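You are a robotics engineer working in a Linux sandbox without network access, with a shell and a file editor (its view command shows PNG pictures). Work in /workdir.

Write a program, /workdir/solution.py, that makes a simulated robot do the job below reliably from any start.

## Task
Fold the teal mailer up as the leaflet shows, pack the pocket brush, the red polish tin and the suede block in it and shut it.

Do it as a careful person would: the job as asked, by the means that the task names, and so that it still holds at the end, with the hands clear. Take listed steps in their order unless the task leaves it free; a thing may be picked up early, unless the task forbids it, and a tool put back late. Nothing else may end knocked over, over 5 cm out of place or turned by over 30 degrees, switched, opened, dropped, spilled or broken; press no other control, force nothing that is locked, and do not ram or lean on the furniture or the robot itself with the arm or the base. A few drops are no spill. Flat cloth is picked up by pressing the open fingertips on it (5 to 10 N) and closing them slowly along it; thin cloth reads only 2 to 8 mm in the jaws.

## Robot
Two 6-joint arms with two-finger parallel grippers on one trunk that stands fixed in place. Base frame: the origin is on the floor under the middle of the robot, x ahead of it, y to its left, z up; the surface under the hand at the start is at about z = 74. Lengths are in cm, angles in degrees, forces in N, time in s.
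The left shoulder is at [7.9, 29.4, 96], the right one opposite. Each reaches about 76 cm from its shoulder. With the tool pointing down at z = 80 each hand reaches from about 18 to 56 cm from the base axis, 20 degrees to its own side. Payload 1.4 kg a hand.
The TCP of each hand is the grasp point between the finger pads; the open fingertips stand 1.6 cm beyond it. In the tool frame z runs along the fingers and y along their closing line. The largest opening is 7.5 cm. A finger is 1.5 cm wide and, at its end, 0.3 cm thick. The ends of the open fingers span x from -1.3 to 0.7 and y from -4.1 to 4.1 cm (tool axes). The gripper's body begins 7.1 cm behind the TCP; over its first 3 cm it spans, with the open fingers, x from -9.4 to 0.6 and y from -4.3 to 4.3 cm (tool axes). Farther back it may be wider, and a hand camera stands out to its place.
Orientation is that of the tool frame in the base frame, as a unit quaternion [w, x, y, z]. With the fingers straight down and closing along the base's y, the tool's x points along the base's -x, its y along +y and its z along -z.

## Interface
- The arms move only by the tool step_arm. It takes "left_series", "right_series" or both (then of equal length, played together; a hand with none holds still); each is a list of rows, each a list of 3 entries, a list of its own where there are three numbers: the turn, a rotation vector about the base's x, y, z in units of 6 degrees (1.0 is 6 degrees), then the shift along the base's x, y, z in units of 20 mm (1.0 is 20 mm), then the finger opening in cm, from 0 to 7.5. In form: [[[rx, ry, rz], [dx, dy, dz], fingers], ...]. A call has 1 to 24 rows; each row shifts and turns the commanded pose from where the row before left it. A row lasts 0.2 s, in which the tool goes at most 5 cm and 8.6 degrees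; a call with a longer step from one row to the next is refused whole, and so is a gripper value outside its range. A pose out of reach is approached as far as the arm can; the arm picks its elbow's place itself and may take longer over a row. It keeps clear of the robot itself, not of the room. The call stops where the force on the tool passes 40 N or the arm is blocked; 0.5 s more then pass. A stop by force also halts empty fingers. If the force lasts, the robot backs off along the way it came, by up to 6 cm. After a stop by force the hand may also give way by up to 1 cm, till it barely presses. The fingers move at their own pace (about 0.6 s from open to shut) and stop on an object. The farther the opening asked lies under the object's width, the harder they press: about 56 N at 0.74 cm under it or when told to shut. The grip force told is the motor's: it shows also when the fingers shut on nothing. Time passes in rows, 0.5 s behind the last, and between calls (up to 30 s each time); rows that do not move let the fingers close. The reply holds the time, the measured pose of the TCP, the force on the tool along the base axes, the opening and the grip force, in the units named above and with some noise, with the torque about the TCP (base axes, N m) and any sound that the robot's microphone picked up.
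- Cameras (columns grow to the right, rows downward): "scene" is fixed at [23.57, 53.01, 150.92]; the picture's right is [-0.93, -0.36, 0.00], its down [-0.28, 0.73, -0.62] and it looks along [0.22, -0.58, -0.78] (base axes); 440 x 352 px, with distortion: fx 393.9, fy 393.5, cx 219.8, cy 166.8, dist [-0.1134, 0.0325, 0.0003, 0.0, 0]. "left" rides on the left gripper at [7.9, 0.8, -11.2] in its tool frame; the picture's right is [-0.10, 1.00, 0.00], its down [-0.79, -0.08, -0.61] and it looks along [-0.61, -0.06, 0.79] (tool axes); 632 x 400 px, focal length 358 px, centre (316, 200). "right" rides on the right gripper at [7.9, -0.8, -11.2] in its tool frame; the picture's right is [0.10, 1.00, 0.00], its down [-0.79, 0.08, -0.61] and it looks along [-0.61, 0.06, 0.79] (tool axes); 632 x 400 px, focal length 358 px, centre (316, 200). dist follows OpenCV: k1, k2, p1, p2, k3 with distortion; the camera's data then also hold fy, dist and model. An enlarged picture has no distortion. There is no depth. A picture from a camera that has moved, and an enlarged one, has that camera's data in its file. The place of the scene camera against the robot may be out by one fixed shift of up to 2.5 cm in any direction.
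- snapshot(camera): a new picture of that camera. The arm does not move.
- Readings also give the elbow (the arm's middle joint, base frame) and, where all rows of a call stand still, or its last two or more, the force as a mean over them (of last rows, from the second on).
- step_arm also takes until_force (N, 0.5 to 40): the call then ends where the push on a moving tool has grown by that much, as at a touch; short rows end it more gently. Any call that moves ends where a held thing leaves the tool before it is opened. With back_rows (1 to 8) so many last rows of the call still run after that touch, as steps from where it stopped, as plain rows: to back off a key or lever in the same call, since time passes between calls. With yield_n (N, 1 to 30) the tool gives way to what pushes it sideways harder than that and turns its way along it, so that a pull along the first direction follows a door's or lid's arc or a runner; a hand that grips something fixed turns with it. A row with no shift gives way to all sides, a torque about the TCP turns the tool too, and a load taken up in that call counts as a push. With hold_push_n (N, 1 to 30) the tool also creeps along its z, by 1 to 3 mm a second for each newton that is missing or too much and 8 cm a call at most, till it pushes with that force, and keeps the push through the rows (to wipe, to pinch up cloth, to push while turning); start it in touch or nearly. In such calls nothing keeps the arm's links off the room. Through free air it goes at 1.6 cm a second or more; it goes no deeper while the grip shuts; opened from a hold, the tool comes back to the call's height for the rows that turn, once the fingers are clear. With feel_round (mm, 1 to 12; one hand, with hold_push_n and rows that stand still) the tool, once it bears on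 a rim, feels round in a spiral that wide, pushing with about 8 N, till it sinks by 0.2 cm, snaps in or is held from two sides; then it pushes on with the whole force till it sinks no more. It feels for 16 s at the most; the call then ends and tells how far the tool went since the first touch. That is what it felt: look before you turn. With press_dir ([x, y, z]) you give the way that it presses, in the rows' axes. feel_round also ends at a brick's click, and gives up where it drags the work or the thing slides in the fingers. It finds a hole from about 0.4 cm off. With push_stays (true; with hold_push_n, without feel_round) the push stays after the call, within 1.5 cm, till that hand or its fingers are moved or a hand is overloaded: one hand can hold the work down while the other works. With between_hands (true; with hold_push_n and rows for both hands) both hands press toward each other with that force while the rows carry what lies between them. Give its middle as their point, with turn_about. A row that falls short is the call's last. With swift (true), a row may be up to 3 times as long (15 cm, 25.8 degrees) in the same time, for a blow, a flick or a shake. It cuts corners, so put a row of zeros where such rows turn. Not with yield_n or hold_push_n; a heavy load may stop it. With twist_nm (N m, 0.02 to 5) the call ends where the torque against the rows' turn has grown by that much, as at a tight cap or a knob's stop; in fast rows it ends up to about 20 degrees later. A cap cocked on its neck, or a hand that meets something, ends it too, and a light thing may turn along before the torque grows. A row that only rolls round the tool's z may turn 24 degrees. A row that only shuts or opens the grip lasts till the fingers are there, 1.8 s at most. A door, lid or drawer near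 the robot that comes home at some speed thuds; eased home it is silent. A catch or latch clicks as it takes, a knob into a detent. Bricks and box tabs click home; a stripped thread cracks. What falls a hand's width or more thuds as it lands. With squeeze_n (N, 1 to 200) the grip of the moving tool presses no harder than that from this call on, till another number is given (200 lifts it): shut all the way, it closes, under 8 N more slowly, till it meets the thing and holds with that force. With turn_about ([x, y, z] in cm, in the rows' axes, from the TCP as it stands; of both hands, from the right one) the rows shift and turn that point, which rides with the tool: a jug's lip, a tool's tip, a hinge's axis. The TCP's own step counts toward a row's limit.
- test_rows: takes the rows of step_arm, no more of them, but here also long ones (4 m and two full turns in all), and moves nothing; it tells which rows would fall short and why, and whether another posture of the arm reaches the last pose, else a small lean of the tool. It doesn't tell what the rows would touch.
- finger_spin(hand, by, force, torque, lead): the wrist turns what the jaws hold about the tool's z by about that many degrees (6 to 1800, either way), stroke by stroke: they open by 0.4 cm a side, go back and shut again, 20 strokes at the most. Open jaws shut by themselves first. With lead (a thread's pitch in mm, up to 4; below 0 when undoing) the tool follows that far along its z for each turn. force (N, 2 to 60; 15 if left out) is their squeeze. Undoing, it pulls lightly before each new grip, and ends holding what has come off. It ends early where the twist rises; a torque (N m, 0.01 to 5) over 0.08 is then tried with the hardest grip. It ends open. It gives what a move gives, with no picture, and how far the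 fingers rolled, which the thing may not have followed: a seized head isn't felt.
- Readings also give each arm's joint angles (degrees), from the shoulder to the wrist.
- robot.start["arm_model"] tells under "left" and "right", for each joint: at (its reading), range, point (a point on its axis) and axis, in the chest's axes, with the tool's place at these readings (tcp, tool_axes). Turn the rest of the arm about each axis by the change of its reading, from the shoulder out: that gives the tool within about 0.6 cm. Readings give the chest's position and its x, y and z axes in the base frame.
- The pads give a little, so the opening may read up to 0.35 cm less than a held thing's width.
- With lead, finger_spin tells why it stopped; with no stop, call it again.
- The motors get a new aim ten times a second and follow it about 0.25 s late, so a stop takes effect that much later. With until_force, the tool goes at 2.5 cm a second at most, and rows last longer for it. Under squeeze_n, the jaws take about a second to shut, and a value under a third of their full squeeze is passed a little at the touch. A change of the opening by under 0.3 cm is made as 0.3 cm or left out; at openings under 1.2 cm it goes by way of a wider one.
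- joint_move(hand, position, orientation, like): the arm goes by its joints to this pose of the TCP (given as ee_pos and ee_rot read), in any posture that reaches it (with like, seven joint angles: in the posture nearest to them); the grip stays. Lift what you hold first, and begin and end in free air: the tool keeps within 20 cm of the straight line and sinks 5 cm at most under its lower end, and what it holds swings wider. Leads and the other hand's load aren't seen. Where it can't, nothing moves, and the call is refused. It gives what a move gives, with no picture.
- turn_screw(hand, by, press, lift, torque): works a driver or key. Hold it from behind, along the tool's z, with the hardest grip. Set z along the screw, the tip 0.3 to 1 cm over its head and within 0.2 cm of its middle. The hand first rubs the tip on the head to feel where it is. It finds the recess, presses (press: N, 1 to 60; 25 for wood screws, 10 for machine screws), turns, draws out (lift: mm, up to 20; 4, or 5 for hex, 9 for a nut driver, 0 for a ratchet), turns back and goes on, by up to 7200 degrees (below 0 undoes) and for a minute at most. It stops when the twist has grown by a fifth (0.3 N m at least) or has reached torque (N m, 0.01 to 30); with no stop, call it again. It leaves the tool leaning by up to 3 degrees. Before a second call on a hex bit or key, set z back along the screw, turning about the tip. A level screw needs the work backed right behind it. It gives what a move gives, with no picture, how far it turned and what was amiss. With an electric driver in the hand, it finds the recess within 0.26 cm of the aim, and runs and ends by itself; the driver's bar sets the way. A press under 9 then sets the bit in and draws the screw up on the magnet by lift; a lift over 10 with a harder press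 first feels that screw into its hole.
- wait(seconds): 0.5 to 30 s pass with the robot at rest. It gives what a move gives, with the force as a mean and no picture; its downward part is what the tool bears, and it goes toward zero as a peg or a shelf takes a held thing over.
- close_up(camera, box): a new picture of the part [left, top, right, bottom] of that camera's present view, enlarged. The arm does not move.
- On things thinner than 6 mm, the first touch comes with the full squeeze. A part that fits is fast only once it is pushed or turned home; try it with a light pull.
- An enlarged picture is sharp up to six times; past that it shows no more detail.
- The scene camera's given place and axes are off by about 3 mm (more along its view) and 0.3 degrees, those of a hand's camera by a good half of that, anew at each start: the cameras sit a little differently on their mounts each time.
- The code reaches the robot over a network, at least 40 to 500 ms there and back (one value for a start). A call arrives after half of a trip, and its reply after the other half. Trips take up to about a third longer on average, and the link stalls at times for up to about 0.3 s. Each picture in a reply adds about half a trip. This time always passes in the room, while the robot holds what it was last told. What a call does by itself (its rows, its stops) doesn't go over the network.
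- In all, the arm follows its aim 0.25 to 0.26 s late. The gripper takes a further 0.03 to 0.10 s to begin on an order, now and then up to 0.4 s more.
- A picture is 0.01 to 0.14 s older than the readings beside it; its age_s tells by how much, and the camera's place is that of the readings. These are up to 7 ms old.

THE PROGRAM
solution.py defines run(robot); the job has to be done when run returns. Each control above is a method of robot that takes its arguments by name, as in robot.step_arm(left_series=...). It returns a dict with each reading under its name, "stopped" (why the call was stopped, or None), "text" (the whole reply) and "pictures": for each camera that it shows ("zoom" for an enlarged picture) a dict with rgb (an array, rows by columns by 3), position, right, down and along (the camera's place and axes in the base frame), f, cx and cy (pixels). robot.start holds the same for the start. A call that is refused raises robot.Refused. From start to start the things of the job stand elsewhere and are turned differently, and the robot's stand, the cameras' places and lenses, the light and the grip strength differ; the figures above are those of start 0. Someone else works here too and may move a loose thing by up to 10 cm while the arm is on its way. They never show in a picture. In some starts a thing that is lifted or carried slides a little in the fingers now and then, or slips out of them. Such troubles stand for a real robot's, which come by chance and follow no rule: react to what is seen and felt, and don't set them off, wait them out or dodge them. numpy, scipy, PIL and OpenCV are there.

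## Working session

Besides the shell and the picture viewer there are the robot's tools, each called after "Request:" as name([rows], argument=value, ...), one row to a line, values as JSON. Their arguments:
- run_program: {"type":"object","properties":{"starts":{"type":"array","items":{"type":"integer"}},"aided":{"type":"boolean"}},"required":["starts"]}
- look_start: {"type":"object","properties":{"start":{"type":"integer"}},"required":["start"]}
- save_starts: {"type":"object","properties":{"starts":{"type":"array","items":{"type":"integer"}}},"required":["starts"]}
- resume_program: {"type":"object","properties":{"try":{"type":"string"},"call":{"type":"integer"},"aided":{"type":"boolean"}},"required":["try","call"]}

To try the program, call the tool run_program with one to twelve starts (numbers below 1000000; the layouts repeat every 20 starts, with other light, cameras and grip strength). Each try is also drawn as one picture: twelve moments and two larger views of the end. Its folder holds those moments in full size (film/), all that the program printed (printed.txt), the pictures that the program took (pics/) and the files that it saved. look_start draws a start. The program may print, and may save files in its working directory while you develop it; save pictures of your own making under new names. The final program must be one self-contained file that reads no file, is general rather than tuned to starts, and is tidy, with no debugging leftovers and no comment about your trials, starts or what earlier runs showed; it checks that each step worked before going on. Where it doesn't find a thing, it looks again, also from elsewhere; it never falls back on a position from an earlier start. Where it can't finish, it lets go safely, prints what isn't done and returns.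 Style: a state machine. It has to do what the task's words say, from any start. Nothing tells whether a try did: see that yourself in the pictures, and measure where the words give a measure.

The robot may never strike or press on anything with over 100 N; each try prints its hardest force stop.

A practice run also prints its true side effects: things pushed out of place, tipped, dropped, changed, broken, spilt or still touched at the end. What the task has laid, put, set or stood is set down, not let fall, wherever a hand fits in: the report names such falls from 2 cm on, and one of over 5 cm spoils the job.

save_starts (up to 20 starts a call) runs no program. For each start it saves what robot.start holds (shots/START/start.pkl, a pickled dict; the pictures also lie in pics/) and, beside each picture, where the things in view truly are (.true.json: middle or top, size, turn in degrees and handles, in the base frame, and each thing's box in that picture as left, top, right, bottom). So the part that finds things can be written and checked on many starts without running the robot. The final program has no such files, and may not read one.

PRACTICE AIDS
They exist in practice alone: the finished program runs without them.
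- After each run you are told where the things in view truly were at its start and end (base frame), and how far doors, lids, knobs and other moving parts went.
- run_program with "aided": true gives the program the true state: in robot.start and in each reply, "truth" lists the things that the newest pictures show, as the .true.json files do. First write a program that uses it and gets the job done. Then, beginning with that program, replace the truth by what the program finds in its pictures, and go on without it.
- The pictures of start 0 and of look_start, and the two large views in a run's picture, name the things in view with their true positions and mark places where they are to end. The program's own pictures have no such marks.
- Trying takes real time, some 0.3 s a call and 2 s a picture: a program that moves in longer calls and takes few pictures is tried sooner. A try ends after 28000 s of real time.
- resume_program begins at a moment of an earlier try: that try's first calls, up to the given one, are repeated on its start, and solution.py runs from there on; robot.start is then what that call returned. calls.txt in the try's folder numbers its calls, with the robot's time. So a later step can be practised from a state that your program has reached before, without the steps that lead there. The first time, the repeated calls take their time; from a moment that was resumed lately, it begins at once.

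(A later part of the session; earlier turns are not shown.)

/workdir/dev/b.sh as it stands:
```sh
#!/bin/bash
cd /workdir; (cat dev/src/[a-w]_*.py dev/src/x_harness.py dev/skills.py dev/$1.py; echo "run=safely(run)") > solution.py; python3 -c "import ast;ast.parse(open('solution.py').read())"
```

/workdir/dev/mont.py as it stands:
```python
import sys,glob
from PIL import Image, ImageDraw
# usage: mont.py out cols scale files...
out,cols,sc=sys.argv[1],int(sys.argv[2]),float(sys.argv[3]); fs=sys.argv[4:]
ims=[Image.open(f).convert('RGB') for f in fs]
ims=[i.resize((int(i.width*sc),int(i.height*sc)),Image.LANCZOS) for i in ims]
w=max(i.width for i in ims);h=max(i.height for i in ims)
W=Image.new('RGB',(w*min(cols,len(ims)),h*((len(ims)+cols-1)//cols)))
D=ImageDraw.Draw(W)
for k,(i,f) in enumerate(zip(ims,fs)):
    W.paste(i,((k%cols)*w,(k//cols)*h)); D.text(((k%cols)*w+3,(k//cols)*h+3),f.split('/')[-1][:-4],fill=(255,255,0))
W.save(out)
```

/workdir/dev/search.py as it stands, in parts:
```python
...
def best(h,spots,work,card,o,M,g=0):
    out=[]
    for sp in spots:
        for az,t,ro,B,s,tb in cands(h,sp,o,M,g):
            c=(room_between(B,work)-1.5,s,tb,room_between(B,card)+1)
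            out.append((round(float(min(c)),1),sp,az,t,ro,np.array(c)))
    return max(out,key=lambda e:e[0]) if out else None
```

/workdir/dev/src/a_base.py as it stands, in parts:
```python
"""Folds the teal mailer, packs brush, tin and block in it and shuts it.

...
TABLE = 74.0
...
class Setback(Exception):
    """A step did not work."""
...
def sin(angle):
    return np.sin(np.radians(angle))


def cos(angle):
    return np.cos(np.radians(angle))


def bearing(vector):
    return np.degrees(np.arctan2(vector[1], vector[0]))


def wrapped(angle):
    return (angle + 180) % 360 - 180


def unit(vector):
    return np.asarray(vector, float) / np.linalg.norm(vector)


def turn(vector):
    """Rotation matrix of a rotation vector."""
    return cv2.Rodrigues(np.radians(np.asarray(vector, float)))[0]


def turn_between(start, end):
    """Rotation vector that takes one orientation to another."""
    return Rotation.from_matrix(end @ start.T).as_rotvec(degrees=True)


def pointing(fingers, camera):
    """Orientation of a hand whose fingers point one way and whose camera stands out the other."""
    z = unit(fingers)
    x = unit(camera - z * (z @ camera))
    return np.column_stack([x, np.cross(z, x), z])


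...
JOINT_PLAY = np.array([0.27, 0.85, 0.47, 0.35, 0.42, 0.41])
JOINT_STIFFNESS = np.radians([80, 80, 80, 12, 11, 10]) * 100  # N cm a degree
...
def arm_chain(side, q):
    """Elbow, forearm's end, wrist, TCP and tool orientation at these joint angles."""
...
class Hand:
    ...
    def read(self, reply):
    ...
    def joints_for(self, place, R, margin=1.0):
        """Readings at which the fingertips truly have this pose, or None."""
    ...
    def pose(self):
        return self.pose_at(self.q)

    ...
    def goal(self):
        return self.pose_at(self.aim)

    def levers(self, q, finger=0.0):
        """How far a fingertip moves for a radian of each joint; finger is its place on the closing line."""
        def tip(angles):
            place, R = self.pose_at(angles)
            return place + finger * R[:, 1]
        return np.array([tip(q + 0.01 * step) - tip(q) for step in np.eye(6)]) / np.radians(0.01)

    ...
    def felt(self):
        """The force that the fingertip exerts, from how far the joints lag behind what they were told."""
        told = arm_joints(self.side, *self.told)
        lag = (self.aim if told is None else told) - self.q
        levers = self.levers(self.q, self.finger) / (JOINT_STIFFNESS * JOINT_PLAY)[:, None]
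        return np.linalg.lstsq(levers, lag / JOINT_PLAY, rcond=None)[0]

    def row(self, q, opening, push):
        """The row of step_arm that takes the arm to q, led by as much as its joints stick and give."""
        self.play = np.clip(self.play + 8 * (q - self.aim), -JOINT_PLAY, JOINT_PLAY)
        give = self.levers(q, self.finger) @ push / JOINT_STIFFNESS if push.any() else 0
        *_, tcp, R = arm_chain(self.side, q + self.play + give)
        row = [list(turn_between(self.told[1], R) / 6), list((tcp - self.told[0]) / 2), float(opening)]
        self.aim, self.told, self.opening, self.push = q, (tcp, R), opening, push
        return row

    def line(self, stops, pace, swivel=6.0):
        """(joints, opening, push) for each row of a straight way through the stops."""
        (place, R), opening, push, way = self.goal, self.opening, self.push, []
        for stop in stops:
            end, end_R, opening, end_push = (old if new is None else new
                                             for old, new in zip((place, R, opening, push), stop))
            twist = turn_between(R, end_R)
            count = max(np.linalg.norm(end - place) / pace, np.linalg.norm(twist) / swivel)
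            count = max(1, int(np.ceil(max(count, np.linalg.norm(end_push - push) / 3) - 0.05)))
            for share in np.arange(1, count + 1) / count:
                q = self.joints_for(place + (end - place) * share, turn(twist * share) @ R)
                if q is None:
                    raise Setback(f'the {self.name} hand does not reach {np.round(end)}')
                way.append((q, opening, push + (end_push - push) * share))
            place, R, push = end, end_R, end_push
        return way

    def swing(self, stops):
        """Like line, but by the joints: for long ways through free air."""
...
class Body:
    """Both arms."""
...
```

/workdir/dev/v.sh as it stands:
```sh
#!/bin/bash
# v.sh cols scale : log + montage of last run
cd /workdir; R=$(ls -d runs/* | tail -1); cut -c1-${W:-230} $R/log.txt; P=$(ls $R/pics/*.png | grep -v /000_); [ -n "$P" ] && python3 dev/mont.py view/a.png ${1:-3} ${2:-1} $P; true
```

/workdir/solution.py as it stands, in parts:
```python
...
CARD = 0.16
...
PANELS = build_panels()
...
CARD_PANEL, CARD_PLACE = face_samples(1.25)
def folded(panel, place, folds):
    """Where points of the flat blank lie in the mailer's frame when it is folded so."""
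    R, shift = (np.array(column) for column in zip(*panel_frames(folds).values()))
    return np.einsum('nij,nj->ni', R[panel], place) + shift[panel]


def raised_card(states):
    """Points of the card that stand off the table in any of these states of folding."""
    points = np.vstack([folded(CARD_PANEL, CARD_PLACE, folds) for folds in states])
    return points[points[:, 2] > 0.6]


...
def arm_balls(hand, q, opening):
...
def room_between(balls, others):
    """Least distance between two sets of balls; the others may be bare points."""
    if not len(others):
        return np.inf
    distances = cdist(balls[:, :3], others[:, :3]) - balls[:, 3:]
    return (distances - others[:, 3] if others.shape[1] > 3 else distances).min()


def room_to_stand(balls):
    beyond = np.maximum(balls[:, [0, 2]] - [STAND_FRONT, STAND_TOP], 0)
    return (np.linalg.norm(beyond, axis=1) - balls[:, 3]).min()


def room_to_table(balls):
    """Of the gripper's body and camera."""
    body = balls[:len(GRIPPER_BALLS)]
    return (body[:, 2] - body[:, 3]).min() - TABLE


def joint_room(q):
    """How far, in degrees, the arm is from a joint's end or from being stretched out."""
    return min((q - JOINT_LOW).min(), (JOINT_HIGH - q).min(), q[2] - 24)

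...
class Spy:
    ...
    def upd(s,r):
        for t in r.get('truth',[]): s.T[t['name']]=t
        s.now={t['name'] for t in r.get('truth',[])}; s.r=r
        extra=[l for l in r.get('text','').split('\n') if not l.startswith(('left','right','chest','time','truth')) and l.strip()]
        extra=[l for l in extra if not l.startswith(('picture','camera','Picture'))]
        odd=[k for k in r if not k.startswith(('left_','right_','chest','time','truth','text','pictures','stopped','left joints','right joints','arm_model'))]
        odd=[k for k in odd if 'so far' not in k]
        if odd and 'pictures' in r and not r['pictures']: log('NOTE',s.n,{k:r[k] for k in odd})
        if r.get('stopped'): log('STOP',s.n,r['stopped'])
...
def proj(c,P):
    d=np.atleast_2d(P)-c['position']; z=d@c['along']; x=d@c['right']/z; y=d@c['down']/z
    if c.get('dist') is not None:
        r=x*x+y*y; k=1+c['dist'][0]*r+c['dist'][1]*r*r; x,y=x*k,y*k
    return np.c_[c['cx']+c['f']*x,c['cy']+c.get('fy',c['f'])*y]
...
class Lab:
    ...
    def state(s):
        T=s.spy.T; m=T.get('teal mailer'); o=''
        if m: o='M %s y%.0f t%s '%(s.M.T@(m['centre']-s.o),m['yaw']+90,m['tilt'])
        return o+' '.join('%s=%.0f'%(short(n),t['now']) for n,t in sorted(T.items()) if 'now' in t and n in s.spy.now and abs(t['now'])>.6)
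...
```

```bash
cd /workdir
python3 - <<'E'
s=open('dev/src/a_base.py').read()
old=s[s.index("    def row(self, q, opening, push):"):s.index("    def line(self")]
new='''    def order(self, q, push):
        """The pose to ask for so that the arm gets to q, led by as much as its joints stick and give."""
        give = self.levers(q, self.finger) @ push / JOINT_STIFFNESS if push.any() else 0
        return arm_chain(self.side, q + self.play + give)[3:]

    def row(self, q, opening, push):
        """The row of step_arm for these joint angles; what is too long for one row is left for the next."""
        self.play = np.clip(self.play + 8 * (q - self.aim), -JOINT_PLAY, JOINT_PLAY)
        tcp, R = self.order(q, push)
        shift, twist = tcp - self.told[0], turn_between(self.told[1], R)
        share = 1 / max(1, np.linalg.norm(shift) / 4.9, np.linalg.norm(twist) / 8.4)
        self.told = self.told[0] + shift * share, turn(twist * share) @ self.told[1]
        self.aim, self.opening, self.push = q, opening, push
        return [list(twist * share / 6), list(shift * share / 2), float(opening)]

'''
s=s.replace(old,new); open('dev/src/a_base.py','w').write(s)
E
cat > dev/src/x_harness.py <<'E'
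import time, pickle, itertools
np.set_printoptions(precision=1,suppress=True,linewidth=170)
LOG=open('log.txt','w')
def log(*a): print(*a,file=LOG); LOG.flush()
def short(n): return ''.join(w[0] for w in n[12:].split()).upper()
CAL={0:{1:[0.44,0.11,0.39,-0.84,2.27,2.14,-0.24,-0.14,0.09,0.24,-0.41,-0.11,0.24,-0.05,-0.11,0.1,0.04,-0.01],-1:[0.01,0.16,1.02,1.3,-0.03,-0.48,0.96,-0.12,-0.09,-0.22,-0.69,0.,-0.5,-0.04,0.31,-0.07,-0.18,-0.11]},
9:{1:[1.14,0.38,-0.19,-3.57,3.73,-2.97,-1.53,-0.22,0.27,0.23,-0.63,-0.29,0.02,-0.06,0.25,0.09,-0.05,0.04],-1:[-0.03,0.14,0.2,3.68,0.87,3.11,1.42,-0.06,-0.3,0.07,-0.4,-0.01,-0.23,-0.11,0.32,-0.04,-0.22,-0.05]},
14:{1:[-0.02,-0.35,0.53,-1.19,0.27,1.32,-0.39,0.01,0.01,0.16,-0.1,0.01,0.13,0.01,-0.03,0.16,-0.11,-0.01],-1:[0.11,-0.3,0.56,2.39,0.18,0.77,1.15,-0.05,-0.15,-0.26,-0.04,0.03,-0.16,-0.1,0.21,0.09,-0.13,0.03]}}
class Spy:
    def __init__(s,robot):
        s.robot=robot; s.start=robot.start; s.Refused=robot.Refused; s.T={}; s.n=0; s.upd(robot.start)
    def upd(s,r):
        for t in r.get('truth',[]): s.T[t['name']]=t
        s.now={t['name'] for t in r.get('truth',[])}; s.r=r
        odd=[k for k in r if not k.startswith(('left_','right_','chest','time','truth','text','pictures','stopped','left joints','right joints','arm_model'))]
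        odd=[k for k in odd if 'so far' not in k]
        if odd and 'pictures' in r and not r['pictures']: log('NOTE',s.n,{k:r[k] for k in odd})
        if r.get('stopped'): log('STOP',s.n,r['stopped'])
    def __getattr__(s,k):
        def f(**kw):
            r=getattr(s.robot,k)(**kw); s.n+=1; s.upd(r); return r
        return f
def proj(c,P):
    d=np.atleast_2d(P)-c['position']; z=d@c['along']; x=d@c['right']/z; y=d@c['down']/z
    if c.get('dist') is not None:
        r=x*x+y*y; k=1+c['dist'][0]*r+c['dist'][1]*r*r; x,y=x*k,y*k
    return np.c_[c['cx']+c['f']*x,c['cy']+c.get('fy',c['f'])*y]
V=lambda *a: np.array(a,float)
DRY=[False]; LAB=[None]
class Lab:
    def __init__(s,robot,start=9):
        LAB[0]=s; s.folds={}; s.touch=(); s.worst={}; s.spy=Spy(robot); s.body=Body(s.spy); s.L,s.R=s.body.hands[1],s.body.hands[-1]; s.H=s.body.hands
        for k,h in s.H.items(): e=np.array(CAL[start][k]); h.errors=np.r_[e[:12],e[15:]]; h.camera_shift=e[12:15]
        if DRY[0]: s.o=V(41,-4.5,74); s.M=turn(-22*Z); return
        s.sc=s.spy.snapshot(camera='scene')['pictures']['scene']; s.find()
    def find(s):
        if DRY[0]: return
        m=s.spy.T['teal mailer']; s.o=np.r_[m['centre'][:2],74.]; s.M=turn((m['yaw']+90)*Z)
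    def W(s,p,R=None,g=None,F=None): return (None if p is None else s.o+s.M@np.array(p,float),None if R is None else s.M@R,g,None if F is None else s.M@np.array(F,float))
    def go(s,h,*stops,pace=2.,**kw): return s.body.play({h:h.line([s.W(*t) for t in stops],pace)},**kw)
    def fly(s,h,*stops): return s.body.play({h:h.swing([s.W(*t) for t in stops])})
    def at(s,h): p,R=h.pose; return s.M.T@(p-s.o),s.M.T@R
    def tip(s,h): p,R=s.at(h); return p+h.finger*R[:,1]
    def state(s):
        T=s.spy.T; m=T.get('teal mailer'); o=''
        if m: o='M %s y%.0f t%s '%(s.M.T@(m['centre']-s.o),wrapped(m['yaw']+90-bearing(s.M[:,0])),m['tilt'])
        return o+' '.join('%s=%.0f'%(short(n),t['now']) for n,t in sorted(T.items()) if 'now' in t and n in s.spy.now and abs(t['now'])>1.5)
    def show(s,tag,*hs):
        if DRY[0]: log('%-14s'%tag,' '.join('%s %.1f'%e for e in s.worst.items())); s.worst={}; return
        o='%d %s'%(s.spy.n,tag)
        for h in hs: o+=' |%s e%s F%s g%.1f'%(h.name[0],(h.pose[0]-h.goal[0])@s.M,np.round(h.felt@s.M),h.gap)
        log(o.replace('  ',' ').replace('. ',' '),'|',s.state().replace('  ',' '))
    def zoom(s,p=(0,0,2),w=16):
        if DRY[0]: return
        P=s.o+s.M@p; u=proj(s.sc,P)[0]; w=max(37,w*s.sc['f']/np.linalg.norm(P-s.sc['position']))
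        u=np.clip(u,[w,w*.8],[440-w,352-w*.8])
        s.spy.close_up(camera='scene',box=[int(u[0]-w),int(u[1]-w*.8),int(u[0]+w),int(u[1]+w*.8)])
    def snap(s,c): return None if DRY[0] else s.spy.snapshot(camera=c)['pictures'][c]
    def card(s,folds=None,skip=()):
        P=folded(CARD_PANEL,CARD_PLACE,s.folds if folds is None else folds); keep=(P[:,2]>.6)&~np.isin(CARD_PANEL,[list(PANELS).index(n) for n in skip])
        return s.o+P[keep]@s.M.T
_play=Body.play
def play(self,ways,**kw):
    if not DRY[0]:
        r=_play(self,ways,**kw)
        if r and 'meet' in r: raise Setback(r)
        return r
    A=LAB[0]; n=max(map(len,ways.values())); card=A.card(skip=A.touch)
    for i in range(n):
        S={h:arm_balls(h,*(ways[h][min(i,len(ways[h])-1)][:2] if h in ways else (h.aim,h.opening))) for h in self.hands.values()}
        c={'hands':room_between(*S.values())}
        for h in ways:
            q,g,F=ways[h][min(i,len(ways[h])-1)]; h.row(q,g,F); h.q=q; h.gap=g
            c.update(stand=room_to_stand(S[h]),table=room_to_table(S[h]),card=room_between(S[h],card),joint=joint_room(q),lead=-np.linalg.norm(h.order(q,F)[0]-h.order(q,0*Z)[0]))
        for k,v in c.items(): A.worst[k]=min(v,A.worst.get(k,99))
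Body.play=play
def lean(a,b,cam): return pointing(-V(np.tan(np.radians(a)),np.tan(np.radians(b)),1),V(*cam))
def park(A,*hs):
    A.body.play({h:h.swing([(V(32,34*h.side,94),pointing(-Z,-X),None,None)]) for h in hs})
def search(A,h,spots,keys,states,press=16,against=V(0,0,0),g=0,top=4):
    w=A.H[-h.side]; qs=[w.joints_for(*A.W(p,T)[:2]) for p,T,g_ in keys]
    assert all(q is not None for q in qs),qs
    work=np.vstack([arm_balls(w,q,k[2]) for q,k in zip(qs,keys)]); card=A.o+raised_card(states)@A.M.T; out=[]
    for sp in spots:
      for a,b in itertools.product(range(-45,46,15),repeat=2):
        for ro in range(0,360,30):
            T=lean(a,b,(cos(ro),sin(ro),0)); q=h.joints_for(*A.W(sp,T)[:2])
            if g and abs(T[2,1])>.03: continue
            if q is None or joint_room(q)<12 or h.joints_for(*A.W(sp-9*T[:,2],T)[:2]) is None: continue
            lead=np.linalg.norm(arm_chain(h.side,q+h.levers(q)@(against-press*Z)/JOINT_STIFFNESS)[3]-arm_chain(h.side,q)[3])
            if lead>11: continue
            B=arm_balls(h,q,g)
            c=(room_between(B,work)-1.5,room_to_stand(B),room_to_table(B),room_between(B,card)+1)
            out.append((min(min(c),4)+.01*sum(np.minimum(c,6))-.01*np.hypot(a,b),sp,a,b,ro,np.array(c),round(lead,1)))
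    for b in sorted(out,key=lambda e:-e[0])[:top]: log('   ',h.name,b[1:])
def low(T,g=0): return abs(T[2,0])*.6+abs(T[2,1])*(g/2+.25)
def hold(A,h,sp,T,press=16,against=V(0,0,0),g=0):
    sp=V(*sp)+(CARD+low(T,g))*Z; h.finger=0
    A.fly(h,(sp-10*T[:,2],T,g)); A.go(h,(sp+.5*Z,)); A.go(h,(sp,None,None,-press*Z),(None,None,None,against-press*Z),pace=.5); A.show('hold',h)
def unhold(A,h,back=10):
    p,R=h.goal; A.body.play({h:h.line([(None,None,None,0*Z),(p+1*Z,None,None,None),(p+Z-back*R[:,2],None,None,None)],2)})
def drag(A,h,goal,head,press=10):
    T=pointing(V(0,0,-1),V(0,h.side,0)); sp=V(0,10.7*h.side,0); h.finger=0
    A.fly(h,(sp+10*Z,T,7.5)); A.go(h,(sp+.4*Z,)); A.go(h,(sp,None,None,[0,0,-press]),pace=.3)
    p,R=h.goal; tw=wrapped(head-bearing(A.M[:,0])); tw+=np.clip(tw,-3.5,3.5); d=np.r_[goal,74]+turn(head*Z)@sp-(A.o+A.M@sp)
    F=-press*Z+.4*press*unit(d)
    A.body.play({h:h.line([(None,None,None,F),(p+d,turn(tw*Z)@R,None,F),(None,None,None,-press*Z)],.8,4)})
    if DRY[0]: A.o=np.r_[goal,74.]; A.M=turn(head*Z)
    unhold(A,h); A.find(); A.show('dragged to %s %.0f'%(A.o[:2],bearing(A.M[:,0])))
def safely(f):
    def run(robot):
        try: f(robot)
        except Exception:
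            import traceback; log(traceback.format_exc()[-700:])
    return run
E
cat > dev/dry.py <<'E'
import pickle,sys,os
os.chdir('/tmp'); g={}
exec(compile(open('/workdir/solution.py').read(),'solution.py','exec'),g); g['DRY'][0]=True; g['LOG']=sys.stdout
class R: start=pickle.load(open('/workdir/shots/9/start.pkl','rb')); Refused=Exception
g['run'](R)
E
cat > dev/skills.py <<'E'
def claw(A,h,hinge,out,length,cam,S=12,press=19,top=26,back=.9,tilt=0,share=.3,rows=4):
    hinge=V(*hinge); g=min(7.5,length+back+.7); a=hinge-out*back+(CARD+.6*abs(sin(tilt)))*Z; ax=np.cross(out,Z)
    T=turn(tilt*np.cross(Z,cam))@pointing(-Z,cam); sg=np.sign(T[:,1]@(-out))
    def P(th,g,dz=0): Q=turn(th*ax); return a+Q@out*g/2+dz*Z,Q@T
    h.finger=sg*g/2*share
    A.fly(h,(P(-1.3,g)[0]-8*T[:,2],T,g)); A.go(h,P(-1.3,g,.4),(*P(-1.3,g),g,-press*Z),pace=1.5)
    d=length+back
    w=h.line([A.W(*P(-1.3,d),d-.8,-press*Z)],.1); w+=[w[-1]]*3
    A.body.play({h:w},squeeze_n=S); g1=h.gap
    h.finger=sg*d/2
    A.go(h,*[(*P(th,d-.1),d-1,-press*Z) for th in np.linspace(-1.3,top,rows+1)[1:]],pace=1,squeeze_n=S); A.show('claw d%.2f %.2f %.2f'%(d,g1,h.gap))
    A.go(h,(*P(top,7.5),7.5,-3*Z),(*P(top*.8,7.5,1.5),7.5,0*Z),(P(0,7.5,1.5)[0]-7*T[:,2],T,7.5,0*Z),pace=1.5,squeeze_n=200); A.show('let go'); h.finger=0
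def arc(hinge,out,up,r,t0,t1,T,M,radial=0,extra=0*Z,thick=.45,step=10):
    rad=lambda t: out*cos(t)+up*sin(t); f=lambda v,t: v(t) if callable(v) else v
    return [(V(*hinge)+rad(t)*f(r,t)+thick*rad(t-90),f(T,t),None,f(M,t)/f(r,t)*rad(t+90)-f(radial,t)*rad(t)+extra) for t in np.linspace(t0,t1,1+int(np.ceil(abs(t1-t0)/step)))[1:]]
ramp=lambda x,y: lambda t: np.interp(t,x,y)
def lid_up(A):
    L,R=A.L,A.R
    claw(A,L,(15.8,7.25,0),Y,4.37,-X,tilt=20)
    T=lean(-10,42,-X); A.fly(L,(V(16,16,6),T,0))
    hold(A,R,(0,-4,0),lean(0,-30,-Y),press=18,g=4,against=2*Y)
    z=low(T)+.05
    A.go(L,((16,12.6,z+.8),),((16,12.6,z),),((16,10.6,.7),None,None,(0,-2,1)),((16,8.5,1.3),None,None,(0,-2.5,2)),pace=.6); A.show('wedge',L)
    for t0,t1 in ((8,40),(40,70),(70,100)):
        A.go(L,*arc((4.85,8.3,0),X,Z,11.2,t0,t1,T,13,extra=-2*Y,thick=.3),pace=1.5); A.show(t1,L)
    A.go(L,(None,None,None,0*Z),((8,11,9),),((12,17,9),)); unhold(A,R); A.show('free'); A.folds={'back':52,'left wing':25}
def back_over(A,top=150):
    L,R=A.L,A.R
    T=lambda t: lean(np.interp(t,[40,90],[25,0]),35,-X)
    hold(A,R,(0,-14.5,0),lean(0,-20,-Y),press=14,g=7.5)
    A.touch=('lid','back','left wing','tuck')
    A.fly(L,(V(14,17,9),T(40),0)); A.go(L,(V(4.85+9*cos(35),12,9*sin(35)),),(V(4.85+9*cos(35),5,9*sin(35)),))
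    for t0,t1 in ((35,100),(100,130),(130,top)):
        A.go(L,*arc((4.85,5,0),X,Z,9,t0,t1,T,ramp([50,100],[0,12]),thick=.8),pace=1.5); A.show(t1,L)
    A.go(L,*arc((4.85,5,0),X,Z,9,top,70,T,0,thick=.8),((10,17,12),),pace=2); A.show('free'); A.touch=(); A.folds['back']=80
def front_up(A,top=95):
    L,R=A.L,A.R
    claw(A,L,(-4.85,4,0),-X,5.16,Y,tilt=25)
    hold(A,R,(0,-4,0),lean(0,-30,-Y),press=18,g=4,against=-2*X)
    T=lambda t: lean(np.interp(t,[30,90],[-30,-10]),25,Y); z=low(T(0))+.05
    A.fly(L,(V(-13,8,6),T(0),0)); A.go(L,((-11,6,z+.8),),((-11,6,z),),((-10,6,z),),pace=.8)
    for t0,t1 in ((5,50),(50,top)):
        A.go(L,*arc((-4.85,6,0),-X,Z,ramp([5,50],[5,3.8]),t0,t1,T,12,radial=ramp([20,50],[3,0])),pace=.8); A.show(t1,L)
    A.go(L,*arc((-4.85,6,0),-X,Z,3.8,top,40,T,0,step=20),((-10,7,3.5),),pace=2); unhold(A,R); A.show('free'); A.folds['front']=50
def front_over(A,top=150):
    L,R=A.L,A.R
    hold(A,R,(0,-14.5,0),lean(0,-20,-Y),press=16,g=7.5,against=-1*X)
    T=lambda t: lean(np.interp(t,[30,90],[-30,-10]),25,Y); A.touch=('front',); A.find()
    for t0,t1 in ((35,100),(100,130),(130,top)):
        A.go(L,*arc((-4.85,4,0),-X,Z,3.8,t0,t1,T,ramp([50,95],[0,12])),pace=.8); A.show(t1,L)
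    A.go(L,*arc((-4.85,4,0),-X,Z,3.8,top,60,T,0,step=20),((-10,7,6),),pace=1.5); unhold(A,R); A.show('free'); A.touch=(); A.folds['front']=80
E
cat > dev/x10.py <<'E'
def run(robot):
    A=Lab(robot); L,R=A.L,A.R
    park(A,R); drag(A,L,[41,0],0)
    lid_up(A); A.find(); back_over(A); unhold(A,R); A.find(); front_up(A); A.find(); front_over(A); park(A,L,R); A.show('parked'); A.zoom()
E
dev/b.sh x10; python3 dev/dry.py
```

```text
dragged to [41.  0.] 0 hands 15.9 stand 10.7 table 7.9 card 99.0 joint 14.0 lead -5.9
^
  File "solution.py", line 521, in claw
    A.go(h,*[(*P(th,d-.1),d-1,-press*Z) for th in np.linspace(-1.3,top,rows+1)[1:]],pace=1,squeeze_n=S); A.show('claw d%.2f %.2f %.2f'%(d,g1,h.gap))
    ~~~~^^^^^^^^^^^^^^^^^^^^^^^^^^^^^^^^^^^^^^^^^^^^^^^^^^^^^^^^^^^^^^^^^^^^^^^^^^^^^^^^^^^^^^^^^^^^^^^
  File "solution.py", line 435, in go
    def go(s,h,*stops,pace=2.,**kw): return s.body.play({h:h.line([s.W(*t) for t in stops],pace)},**kw)
                                                           ~~~~~~^^^^^^^^^^^^^^^^^^^^^^^^^^^^^^^
  File "solution.py", line 203, in line
    raise Setback(f'the {self.name} hand does not reach {np.round(end)}')
Setback: the left hand does not reach [57.  9. 75.]
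```

```bash
cd /workdir; cat > dev/x10.py <<'E'
def run(robot):
    A=Lab(robot); L,R=A.L,A.R
    park(A,R); drag(A,L,[32,0],0)
    lid_up(A); A.find(); drag(A,R,[42,0],0); back_over(A); unhold(A,R); A.find(); front_up(A); A.find(); front_over(A); park(A,L,R); A.show('parked'); A.zoom()
E
dev/b.sh x10; python3 dev/dry.py
```

```text
dragged to [32.  0.] 0 hands 15.9 stand 8.9 table 7.9 card 99.0 joint 14.0 lead -6.0
claw d5.27 4.47 4.27 hands 26.0 stand 10.9 table 7.1 card 99.0 joint 27.9 lead -9.1
let go         hands 26.2 stand 13.4 table 7.2 card 99.0 joint 28.3 lead -6.5
hold           hands 20.6 stand 10.3 table 5.5 card 99.0 joint 23.8 lead -7.1
wedge          hands 14.8 stand 17.9 table 4.0 card 99.0 joint 42.9 lead -1.9
40             hands 13.1 stand 15.6 table 6.5 card 99.0 joint 45.2 lead -1.3
70             hands 9.9 stand 12.0 table 11.4 card 99.0 joint 45.5 lead -1.2
100            hands 8.3 stand 7.4 table 14.4 card 99.0 joint 46.0 lead -1.0
free           hands 8.3 stand 7.4 table 5.5 card 99.0 joint 42.5 lead -5.0
dragged to [42.  0.] 0 hands 17.2 stand 8.8 table 7.9 card -2.0 joint 30.1 lead -2.8
hold           hands 23.4 stand 18.8 table 7.9 card 2.2 joint 33.9 lead -4.5
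); front_up(A); A.find(); front_over(A); park(A,L,R); A.show('parked'); A.zoom()
                                             ~~~~~~~~~^^^
  File "solution.py", line 542, in back_over
    A.fly(L,(V(14,17,9),T(40),0)); A.go(L,(V(4.85+9*cos(35),12,9*sin(35)),),(V(4.85+9*cos(35),5,9*sin(35)),))
    ~~~~~^^^^^^^^^^^^^^^^^^^^^^^^
  File "solution.py", line 436, in fly
    def fly(s,h,*stops): return s.body.play({h:h.swing([s.W(*t) for t in stops])})
                                               ~~~~~~~^^^^^^^^^^^^^^^^^^^^^^^^^^
  File "solution.py", line 214, in swing
    raise Setback(f'the {self.name} hand does not reach {np.round(place)}')
Setback: the left hand does not reach [56. 17. 83.]
```

```bash
cd /workdir; python3 - <<'E'
s=open('dev/src/x_harness.py').read()
s=s.replace("    def fly(s,h,*stops): return s.body.play({h:h.swing([s.W(*t) for t in stops])})","    def fly(s,h,stop): return travel(s,h,*s.W(*stop)[:3])")
s=s.replace("""    A.body.play({h:h.swing([(V(32,34*h.side,94),pointing(-Z,-X),None,None)]) for h in hs})""","""    for h in hs: travel(A,h,V(32,34*h.side,94),pointing(-Z,-X),None)
def travel(A,h,place,R,g):
    o=A.H[-h.side]; other=arm_balls(o,o.aim,o.opening); card=A.card(); p0,R0=h.goal; best=None
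    shifts=[None]+[u*Z+w*h.side*Y for u,w in ((6,0),(0,9),(7,9),(14,0),(14,12))]
    for a,b in sorted(itertools.product(range(len(shifts)),repeat=2),key=sum):
        try: way=h.swing([(p+shifts[i],T,g,None) for p,T,i in ((p0,R0,a),(place,R,b)) if i]+[(place,R,g,None)])
        except Setback:
            if a==b==0: raise
            continue
        c=[]
        for q,op,_ in way:
            B=arm_balls(h,q,op); c.append(min(room_between(B,other)-1,room_between(B,card),room_to_stand(B),(B[:,2]-B[:,3]).min()-TABLE))
        cost=(np.maximum(0,2.5-np.array(c))**2).sum()+.02*len(way)
        if best is None or cost<best[0]: best=cost,way
        if min(c)>=min(2.5,c[-1]): break
    return A.body.play({h:best[1]})""")
open('dev/src/x_harness.py','w').write(s)
E
cat > dev/x10.py <<'E'
def run(robot):
    A=Lab(robot); L,R=A.L,A.R
    park(A,R); drag(A,L,[32,0],0)
    lid_up(A); A.find(); back_over(A,145); unhold(A,R); A.find(); drag(A,R,[42,0],0); park(A,R); front_up(A); A.find(); front_over(A); park(A,L,R); A.show('parked'); A.zoom()
E
dev/b.sh x10; python3 dev/dry.py | tail -n +8
```

```text
100            hands 8.3 stand 7.4 table 14.4 card 99.0 joint 46.0 lead -1.0
free           hands 8.3 stand 7.4 table 5.5 card 99.0 joint 42.5 lead -5.0
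hold           hands 26.7 stand 8.8 table 7.9 card 2.2 joint 39.7 lead -3.6
40),0)); A.go(L,(V(4.85+9*cos(35),12,9*sin(35)),),(V(4.85+9*cos(35),5,9*sin(35)),))
    ~~~~~^^^^^^^^^^^^^^^^^^^^^^^^
  File "solution.py", line 436, in fly
    def fly(s,h,stop): return travel(s,h,*s.W(*stop)[:3])
                              ~~~~~~^^^^^^^^^^^^^^^^^^^^^
  File "solution.py", line 479, in travel
    try: way=h.swing([(p+shifts[i],T,g,None) for p,T,i in ((p0,R0,a),(place,R,b)) if i]+[(place,R,g,None)])
             ~~~~~~~^^^^^^^^^^^^^^^^^^^^^^^^^^^^^^^^^^^^^^^^^^^^^^^^^^^^^^^^^^^^^^^^^^^^^^^^^^^^^^^^^^^^^^^
  File "solution.py", line 214, in swing
    raise Setback(f'the {self.name} hand does not reach {np.round(place)}')
Setback: the left hand does not reach [46. 17. 83.]
```

```bash
cd /workdir; python3 - <<'E'
s=open('dev/skills.py').read()
a=s.index("    A.go(L,(None,None,None,0*Z),((8,11,9),)"); b=s.index("def front_up")
s=s[:a]+'''    A.go(L,*arc((4.85,8.3,0),X,Z,11.2,100,42,T,0,thick=.3)); unhold(A,R); A.show('free'); A.folds={'back':52,'left wing':25}
def back_over(A,top=150):
    L,R=A.L,A.R; T=lean(-10,42,-X); A.touch=('lid','back','left wing','tuck')
    hold(A,R,(0,-14.5,0),lean(0,-20,-Y),press=14,g=7.5)
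    path=lambda t0,t1,M:[(p+np.interp(np.degrees(np.arctan2(p[2],p[0]-4.85)),[60,110],[8.3,5.5])*Y,*r) for p,*r in arc((4.85,0,0),X,Z,ramp([60,130],[11.2,9]),t0,t1,T,M,thick=.6)]
    for t0,t1 in ((42,100),(100,125),(125,top)):
        A.go(L,*path(t0,t1,ramp([50,100],[0,12])),pace=1.5); A.show(t1,L)
    A.go(L,*path(top,60,0),((11,17,12),),pace=2); A.show('free'); A.touch=(); A.folds['back']=80
'''+s[b:]
open('dev/skills.py','w').write(s)
E
dev/b.sh x10; python3 dev/dry.py | tail -n +9
```

```text
free           hands 8.5 stand 9.0 table 5.5 card 99.0 joint 45.4 lead -5.0
hold           hands 19.0 stand 8.8 table 7.9 card 2.2 joint 39.7 lead -3.6
100            hands 14.9 stand 7.1 table 11.5 card 5.8 joint 45.5 lead -0.7
125            hands 14.3 stand 3.0 table 11.5 card 7.5 joint 44.7 lead -0.9
145            hands 14.6 stand -0.1 table 9.3 card 7.3 joint 38.0 lead -0.9
free           hands 14.3 stand 1.3 table 10.4 card 5.9 joint 41.0 lead -0.0
dragged to [42.  0.] 0 hands 16.1 stand 8.8 table 7.9 card -3.3 joint 27.7 lead -2.9
claw d6.06 5.26 5.06 hands 20.7 stand 11.7 table 6.6 card -3.3 joint 17.6 lead -7.9
let go         hands 29.1 stand 11.2 table 7.2 card -3.1 joint 26.6 lead -5.0
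hold           hands 4.3 stand 16.3 table 5.5 card 0.8 joint 23.1 lead -9.3
50             hands 5.3 stand 1.8 table 5.5 card 10.5 joint 24.1 lead -3.1
95             hands 2.6 stand 9.0 table 9.1 card 7.3 joint 41.9 lead -2.7
free           hands 3.1 stand 5.1 table 5.5 card 0.8 joint 30.9 lead -7.8
hold           hands 10.4 stand 18.8 table 7.9 card 0.7 joint 40.4 lead -5.9
100            hands 8.4 stand 5.6 table 7.9 card 1.8 joint 32.7 lead -2.1
130            hands 8.1 stand 14.3 table 9.5 card 4.3 joint 61.5 lead -1.8
150            hands 8.0 stand 16.0 table 8.5 card 3.6 joint 65.3 lead -0.8
free           hands 8.0 stand 6.7 table 7.9 card 0.7 joint 37.0 lead -4.9
parked         hands 16.5 stand 8.3 table 12.8 card 3.2 joint 14.0 lead -0.0
```

```bash
cd /workdir; python3 - <<'E'
s=open('dev/skills.py').read()
s=s.replace("A.go(L,*arc((4.85,8.3,0),X,Z,11.2,100,42,T,0,thick=.3)); unhold(A,R); A.show('free'); A.folds={'back':52,'left wing':25}","A.go(L,*arc((4.85,8.3,0),X,Z,11.2,100,42,T,0,thick=.3),((13,19,9),)); unhold(A,R); A.show('free'); A.folds={'back':52,'left wing':25}")
s=s.replace("""T=lean(-10,42,-X); A.touch=('lid','back','left wing','tuck')
    hold(A,R,(0,-14.5,0),lean(0,-20,-Y),press=14,g=7.5)
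""","""T=lean(-15,42,-X); A.fly(L,(V(13,17,8),T,0)); A.touch=('lid','back','left wing','tuck'); A.go(L,((14,9,6.5),))
""").replace("((42,100),(100,125),(125,top))","((35,100),(100,125),(125,top))")
s=s.replace("((-10,7,6),),pace=1.5); unhold(A,R);","((-10,7,6),),pace=1.5);")
open('dev/skills.py','w').write(s)
E
cat > dev/x10.py <<'E'
def run(robot):
    A=Lab(robot); L,R=A.L,A.R
    park(A,R); drag(A,L,[32,0],0)
    lid_up(A); A.find(); drag(A,R,[41,0],0); park(A,R); front_up(A); A.find(); front_over(A); back_over(A,145); unhold(A,R); park(A,L,R); A.show('parked'); A.zoom()
E
dev/b.sh x10; python3 dev/dry.py | tail -n +9
```

```text
free           hands 8.5 stand 9.0 table 5.5 card 99.0 joint 42.1 lead -5.0
dragged to [41.  0.] 0 hands 19.1 stand 8.8 table 7.9 card -1.1 joint 31.3 lead -2.7
claw d6.06 5.26 5.06 hands 24.9 stand 10.7 table 6.6 card 3.5 joint 20.9 lead -7.8
let go         hands 29.1 stand 10.2 table 7.2 card 3.6 joint 28.9 lead -4.9
hold           hands 4.3 stand 16.0 table 5.5 card 2.9 joint 23.2 lead -9.2
50             hands 5.3 stand 0.8 table 5.5 card 12.9 joint 22.7 lead -3.0
95             hands 2.6 stand 8.0 table 9.1 card 10.5 joint 39.9 lead -2.7
free           hands 3.1 stand 4.1 table 5.5 card 2.9 joint 29.3 lead -7.7
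hold           hands 12.7 stand 17.8 table 7.9 card 2.2 joint 42.5 lead -5.7
100            hands 8.4 stand 4.6 table 7.9 card 1.8 joint 31.1 lead -2.1
130            hands 8.1 stand 13.3 table 9.5 card 4.3 joint 59.2 lead -1.8
150            hands 8.0 stand 15.0 table 8.5 card 4.8 joint 62.8 lead -0.8
free           hands 8.0 stand 5.7 table 9.0 card 2.3 joint 35.3 lead -0.3
100            hands 14.2 stand 6.9 table 10.2 card 3.7 joint 29.9 lead -0.8
125            hands 14.3 stand 10.4 table 11.5 card 6.0 joint 48.7 lead -0.9
145            hands 14.6 stand 7.9 table 9.3 card 3.0 joint 49.5 lead -0.9
free           hands 14.3 stand 9.0 table 10.4 card 4.4 joint 38.4 lead -0.0
parked         hands 26.5 stand 15.9 table 7.9 card 0.7 joint 14.0 lead -4.8
```

Request:
run_program(starts=[9], aided=true)

```text
start 9: the program ran to its end; ended at 156 s after 59 calls; force stops 0; side effects: none; picture: runs/038_start9/film.png
truly, at the start (base frame, cm): teal mailer middle [41.1, -4.5, 74.1], turned -112.0 degrees; pocket brush middle [53.4, 19.4, 75.0], turned -10.0 degrees; teal mailer inside top [41.5, -4.6, 74.2], turned -112.0 degrees; red polish tin middle [65.1, -39.6, 74.9], turned 12.0 degrees; suede block middle [43.8, -28.6, 74.9], turned 52.0 degrees; teal mailer front wall middle [34.3, -1.7, 74.1], turned to 0.0 degrees (shut 90.0, open 0.0); teal mailer right inner wall middle [34.9, -19.5, 74.1], turned to -0.0 degrees (shut 90.0, open 0.0); teal mailer left front ear middle [38.2, 7.5, 74.1], turned to -0.0 degrees (shut 90.0, open 0.0); teal mailer right wall top middle [36.0, -17.0, 74.1], turned to -0.0 degrees (shut 90.0, open 0.0); teal mailer right outer wall middle [37.0, -14.4, 74.1], turned to -0.0 degrees (shut 90.0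, open 0.0); teal mailer right front ear middle [30.6, -10.9, 74.1], turned to -0.0 degrees (shut 90.0, open 0.0); teal mailer right back ear middle [44.1, -16.4, 74.1], turned to 0.0 degrees (shut 90.0, open 0.0); teal mailer left outer wall middle [45.2, 5.4, 74.1], turned to -0.0 degrees (shut 90.0, open 0.0); teal mailer left wall top middle [46.3, 8.0, 74.1], turned to -0.0 degrees (shut 90.0, open 0.0); teal mailer right lid wing middle [51.4, -18.6, 74.1], turned to 0.0 degrees (shut 90.0, open 0.0); teal mailer left inner wall middle [47.3, 10.6, 74.1], turned to -0.0 degrees (shut 90.0, open 0.0)
truly, at the end (base frame, cm): teal mailer middle [41.8, 0.2, 75.0], turned -94.0 degrees; pocket brush middle [53.4, 19.4, 75.0], turned -10.0 degrees; teal mailer inside top [42.3, 0.1, 75.0], turned -94.0 degrees; red polish tin middle [65.1, -39.6, 74.9], turned 12.0 degrees; suede block middle [43.8, -28.6, 74.9], turned 52.0 degrees; teal mailer right inner wall middle [40.7, -16.1, 75.0], turned to 0.3 degrees (shut 90.0, open 0.0); teal mailer left inner wall middle [43.0, 16.4, 75.0], turned to 0.0 degrees (shut 90.0, open 0.0); teal mailer left front ear middle [35.7, 10.6, 76.9], turned to 0.0 degrees (shut 90.0, open 0.0); teal mailer right wall top middle [40.9, -13.3, 75.0], turned to -0.3 degrees (shut 90.0, open 0.0); teal mailer left wall top middle [42.8, 13.7, 75.0], turned to 0.1 degrees (shut 90.0, open 0.0); teal mailer right front ear middle [34.2, -9.2, 76.9], turned to 0.0 degrees (shut 90.0, open 0.0); teal mailer right outer wall middle [41.1, -10.5, 75.0], turned to 0.2 degrees (shut 90.0, open 0.0); teal mailer left outer wall middle [42.6, 10.8, 75.0], turned to 0.2 degrees (shut 90.0, open 0.0); teal mailer right back ear middle [48.3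, -10.2, 74.1], turned to 0.0 degrees (shut 90.0, open 0.0); teal mailer left back ear middle [49.8, 9.5, 74.1], turned to 0.2 degrees (shut 90.0, open 0.0); teal mailer front wall middle [34.8, 0.7, 77.0], turned to 16.8 degrees (shut 90.0, open 0.0)
truly, parts that move: teal mailer front wall turns from 90 (shut) to 0 (open) degrees: 0 at the start, 0 to 39.4 on the way, 16.8 at the end; teal mailer right inner wall turns from 90 (shut) to 0 (open) degrees: -0 at the start, -0.1 to 0.3 on the way, 0.3 at the end; teal mailer left front ear turns from 90 (shut) to 0 (open) degrees: -0 at the start, -0 to -0 on the way, 0 at the end; teal mailer right wall top turns from 90 (shut) to 0 (open) degrees: -0 at the start, -0.3 to 0.1 on the way, -0.3 at the end; teal mailer right outer wall turns from 90 (shut) to 0 (open) degrees: -0 at the start, -0.1 to 0.2 on the way, 0.2 at the end; teal mailer right front ear turns from 90 (shut) to 0 (open) degrees: -0 at the start, -0 to -0 on the way, 0 at the end; teal mailer right back ear turns from 90 (shut) to 0 (open) degrees: 0 at the start, 0 to 0 on the way, 0 at the end; teal mailer left outer wall turns from 90 (shut) to 0 (open) degrees: -0 at the start, -0 to 0.2 on the way, 0.2 at the end
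```

```bash
cd /workdir; dev/v.sh 2 1
```

```text
7 dragged to [32.5 -0.1] -1 | M [0. 0. 0.1] y0 t0 
11 claw d5.27 5.22 4.37 | M [-0.  0.2 0.1] y0 t0 LLW=31
12 let go | M [-0.  0.2 0.1] y0 t0 LLW=11
16 hold |r e[-0.4 -0.3 -0.3] F[ 0  3 -21.] g4.0 | M [-0.  0.2 0.1] y0 t0 LLW=11
17 wedge |l e[ 0.1 -0.4 0.8] F[ 1 -3 -0.] g0.0 | M [0.2 0.1 0.1] y-2 t0 LLW=62
18 40 |l e[ 0 -0.2 -0.1] F[-1 -2 0.] g0.0 | M [0.2 0.1 0.1] y-2 t0 BW=28 LLW=63 L=8
19 70 |l e[-0.6 -0.7 0.2] F[-0 -0 1.] g0.0 | M [0.2 0.1 0.1] y-2 t0 BW=8 LLW=38
20 100 |l e[-0.7 -0.6 0.2] F[ 1 -2 -1.] g0.0 | M [0.2 0.1 0.1] y-2 t0 BW=8
22 free | M [0.3 0.1 0.8] y-2 t8 BW=9 LLW=38
27 dragged to [41  0.1] 2 | M [0. 0. 0.9] y0 t9 LLW=38
32 claw d6.06 5.96 5.25 | M [-0.3 0.  0.1] y0 t0 BW=10 FW=31
33 let go | M [-0.2 0.  0.9] y0 t9 BW=10 FW=11 LLW=38
36 hold |r e[-0.9 -0.3 -0.5] F[ -2  0 -18.] g4.0 | M [-0.2 0.  0.1] y-1 t0 BW=10 FW=11
39 50 |l e[-1.5 0.2 -0.6] F[ 5 -0 0.] g0.0 | M [0.1 0.1 0.1] y-2 t0 BW=10 FW=27
40 95 |l e[-2.5 0.8 -0.9] F[6 0 2.] g0.0 | M [0.7 0.1 0.1] y-6 t0 BW=11 FW=39
42 free | M [0.8 0.1 1. ] y-6 t10 BW=11 FW=17
45 hold |r e[-0.6 -0.3 -0.3] F[ -1  0 -18.] g7.5 | M [0. 0. 0.1] y0 t0 FW=17
46 100 |l e[ 2 -0.1 0.7] F[-1 0 1.] g0.0 | M [0. 0. 0.1] y0 t0 BW=11 FW=17
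47 130 |l e[ 1  0.5 -0.1] F[-1 0 2.] g0.0 | M [0. 0. 0.1] y0 t0 BW=11 FW=17
48 150 |l e[ 0.2 0.5 -0.6] F[-1 1 2.] g0.0 | M [0. 0. 0.1] y0 t0 BW=11 FW=17
49 free | M [0. 0. 0.1] y0 t0 FW=17
52 100 |l e[-1 -0 -0.5] F[-1 -0 -0.] g0.0 | M [0. 0. 0.1] y0 t0 BW=11
53 125 |l e[-1  0.2 -0.6] F[ 1 -2 -2.] g0.0 | M [0. 0. 0.1] y0 t0 FW=17
54 145 |l e[-1  0.3 -0.7] F[-0 -1 -1.] g0.0 | M [0. 0. 0.1] y0 t0 FW=17
55 free | M [0. 0. 0.1] y0 t0 FW=17 LLW=37
58 parked | M [0. 0. 1.] y0 t10 FW=17
```

```bash
cd /workdir; python3 - <<'E'
s=open('dev/skills.py').read()
s=s[:s.index("def lid_up")]+'''def carry(hinge,out,L,c,t0,t1,T,M,radial=0,step=10):
    dl=lambda t: max(0,90-t-np.degrees(np.arctan2(-T(t)[:,2]@out,-T(t)[2,2])))
    return [p for t in np.linspace(t0,t1,1+int(np.ceil(abs(t1-t0)/step)))[1:] for p in arc(hinge,out,Z,L-c*cos(dl(t)),t-1,t,T,M,radial,thick=.4+c*sin(dl(t)))]
TW=lean(-10,48,-X)
def lid_path(t0,t1,M):
    b=ramp([50,110],[10.2,6]); drop=ramp([50,110],[1.8,0]); o=[]
    for t in np.linspace(t0,t1,1+int(np.ceil(abs(t1-t0)/8)))[1:]:
        n=V(-sin(t),0,cos(t)); m=M(t) if callable(M) else M
        o.append((V(4.85+11.5*cos(t)+1.0*(t<90)+1.0*sin(t)*(t>=90),b(t),11.5*sin(t)-drop(t)-.4*min(0,cos(t))),TW,0,m/11.5*n-np.interp(t,[30,70],[.7,0])*Y*(m>0)))
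    return o
def lid_up(A):
    L,R=A.L,A.R
    claw(A,R,(-4.85,-4,0),-X,5.16,-Y,tilt=25,top=28)
    hold(A,R,(-8.5,-4,0),lean(0,-25,-Y),press=4); A.show('pedal')
    z=low(TW)+.1
    A.fly(L,(V(17.4,16,5),TW,0)); A.go(L,((17.4,13,z),),((17.4,10.2,z),),pace=1); A.show('under',L)
    unhold(A,R,4); hold(A,R,(0,-4,0),lean(0,-30,-Y),press=18,g=4)
    for t0,t1 in ((10,40),(40,70),(70,105)):
        A.go(L,*lid_path(t0,t1,13),pace=1.5); A.show(t1,L)
    A.go(L,*lid_path(105,42,0),((14,19,9),)); unhold(A,R); A.show('free'); A.folds={'back':52}
def back_over(A,top=150):
    L,R=A.L,A.R; A.fly(L,(V(14.5,17,8),TW,0)); A.touch=('lid','back','left wing','tuck'); A.go(L,*lid_path(35,40,0))
    for t0,t1 in ((40,105),(105,125),(125,top)):
        A.go(L,*lid_path(t0,t1,ramp([50,100],[0,12])),pace=1.5); A.show(t1,L)
    A.go(L,*lid_path(top,60,0),((11,17,12),),pace=2); A.show('free'); A.touch=(); A.folds['back']=80
TF=lambda t: lean(np.interp(t,[30,90],[-30,-10]),25,Y)
def front_up(A,top=95):
    L,R=A.L,A.R
    hold(A,R,(0,-4,0),lean(0,-30,-Y),press=18,g=4,against=-1*X)
    z=low(TF(0))+.05
    A.fly(L,(V(-13,8,6),TF(0),0)); A.go(L,((-11,6,z+.8),),((-11,6,z),),((-9.9,6,z),None,None,2*X),pace=.8); A.show('at edge',L)
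    for t0,t1 in ((12,40),(40,70),(70,top)):
        A.go(L,*carry((-4.85,6,0),-X,5.16,.9,t0,t1,TF,11,radial=ramp([25,60],[3,.5])),pace=.8); A.show(t1,L)
    A.go(L,*carry((-4.85,6,0),-X,5.16,.9,top,35,TF,0,step=20),((-11,7,3.5),),pace=2); unhold(A,R); A.show('free'); A.folds['front']=50
def front_over(A,top=150):
    L,R=A.L,A.R
    hold(A,R,(0,-14.5,0),lean(0,-20,-Y),press=16,g=7.5,against=-1*X)
    A.touch=('front',); A.find()
    for t0,t1 in ((30,100),(100,130),(130,top)):
        A.go(L,*carry((-4.85,4,0),-X,5.16,1.5,t0,t1,TF,ramp([50,95],[0,11])),pace=.8); A.show(t1,L)
    A.go(L,*carry((-4.85,4,0),-X,5.16,1.5,top,60,TF,0,step=20),((-10,7,6),),pace=1.5); A.show('free'); A.touch=(); A.folds['front']=80
'''
open('dev/skills.py','w').write(s)
E
sed -i 's/\[32,0\]/[37,0]/' dev/x10.py; dev/b.sh x10; python3 dev/dry.py | awk '{printf "%s; ",$0} END{print ""}' | sed 's/  */ /g; s/hands/h/g; s/stand/s/g; s/table/t/g; s/card/c/g; s/joint/j/g; s/lead/l/g'
```

```text
dragged to [37. 0.] 0 h 15.9 s 10.7 t 7.9 c 99.0 j 14.0 l -6.0; claw d6.06 5.26 5.06 h 0.6 s 6.7 t 6.6 c 99.0 j 24.0 l -7.6; let go h 1.2 s 6.2 t 7.1 c 99.0 j 46.5 l -4.2; hold h 1.3 s 6.8 t 6.7 c 99.0 j 43.1 l -1.4; pedal ; under h 4.2 s 16.8 t 3.1 c 99.0 j 27.1 l -0.0; hold h 17.9 s 6.8 t 5.5 c 99.0 j 43.6 l -7.5; 40 h 15.5 s 18.1 t 4.4 c 99.0 j 34.5 l -0.8; 70 h 10.8 s 17.3 t 9.4 c 99.0 j 38.0 l -0.6; 105 h 6.5 s 11.1 t 13.0 c 99.0 j 39.0 l -0.6; free h 7.1 s 12.5 t 5.5 c 99.0 j 32.5 l -6.3; dragged to [41. 0.] 0 h 20.0 s 13.8 t 7.9 c -0.6 j 31.3 l -2.7; hold h 20.2 s 15.9 t 5.5 c 2.9 j 20.9 l -8.6; at edge h 3.5 s 0.8 t 5.5 c 3.9 j 22.7 l -1.2; 40 h 6.6 s 2.9 t 5.8 c 13.8 j 29.6 l -2.8; 70 h 4.2 s 6.0 t 8.2 c 12.2 j 34.4 l -2.3; 95 h 2.7 s 10.4 t 10.3 c 10.6 j 47.9 l -1.9; free h 3.9 s 2.8 t 5.5 c 2.9 j 26.8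 l -7.2; hold h 13.4 s 17.8 t 7.9 c 2.2 j 42.5 l -5.7; 100 h 8.4 s 3.3 t 7.1 c 2.5 j 28.4 l -2.0; 130 h 8.1 s 13.3 t 9.3 c 4.2 j 59.1 l -1.7; 150 h 8.0 s 14.9 t 8.4 c 4.7 j 62.6 l -0.8; free h 8.0 s 5.7 t 8.9 c 2.3 j 35.3 l -0.0; 105 h 12.9 s 6.9 t 8.3 c 4.0 j -0.4 l -0.6; 125 h 14.6 s 10.8 t 12.4 c 6.2 j 40.4 l -0.6; 145 h 14.8 s 7.1 t 9.7 c 2.1 j 40.9 l -0.6; free h 14.6 s 8.4 t 10.9 c 3.7 j 28.7 l -0.0; parked h 26.5 s 15.9 t 7.9 c 0.7 j 14.0 l -4.8; 
```

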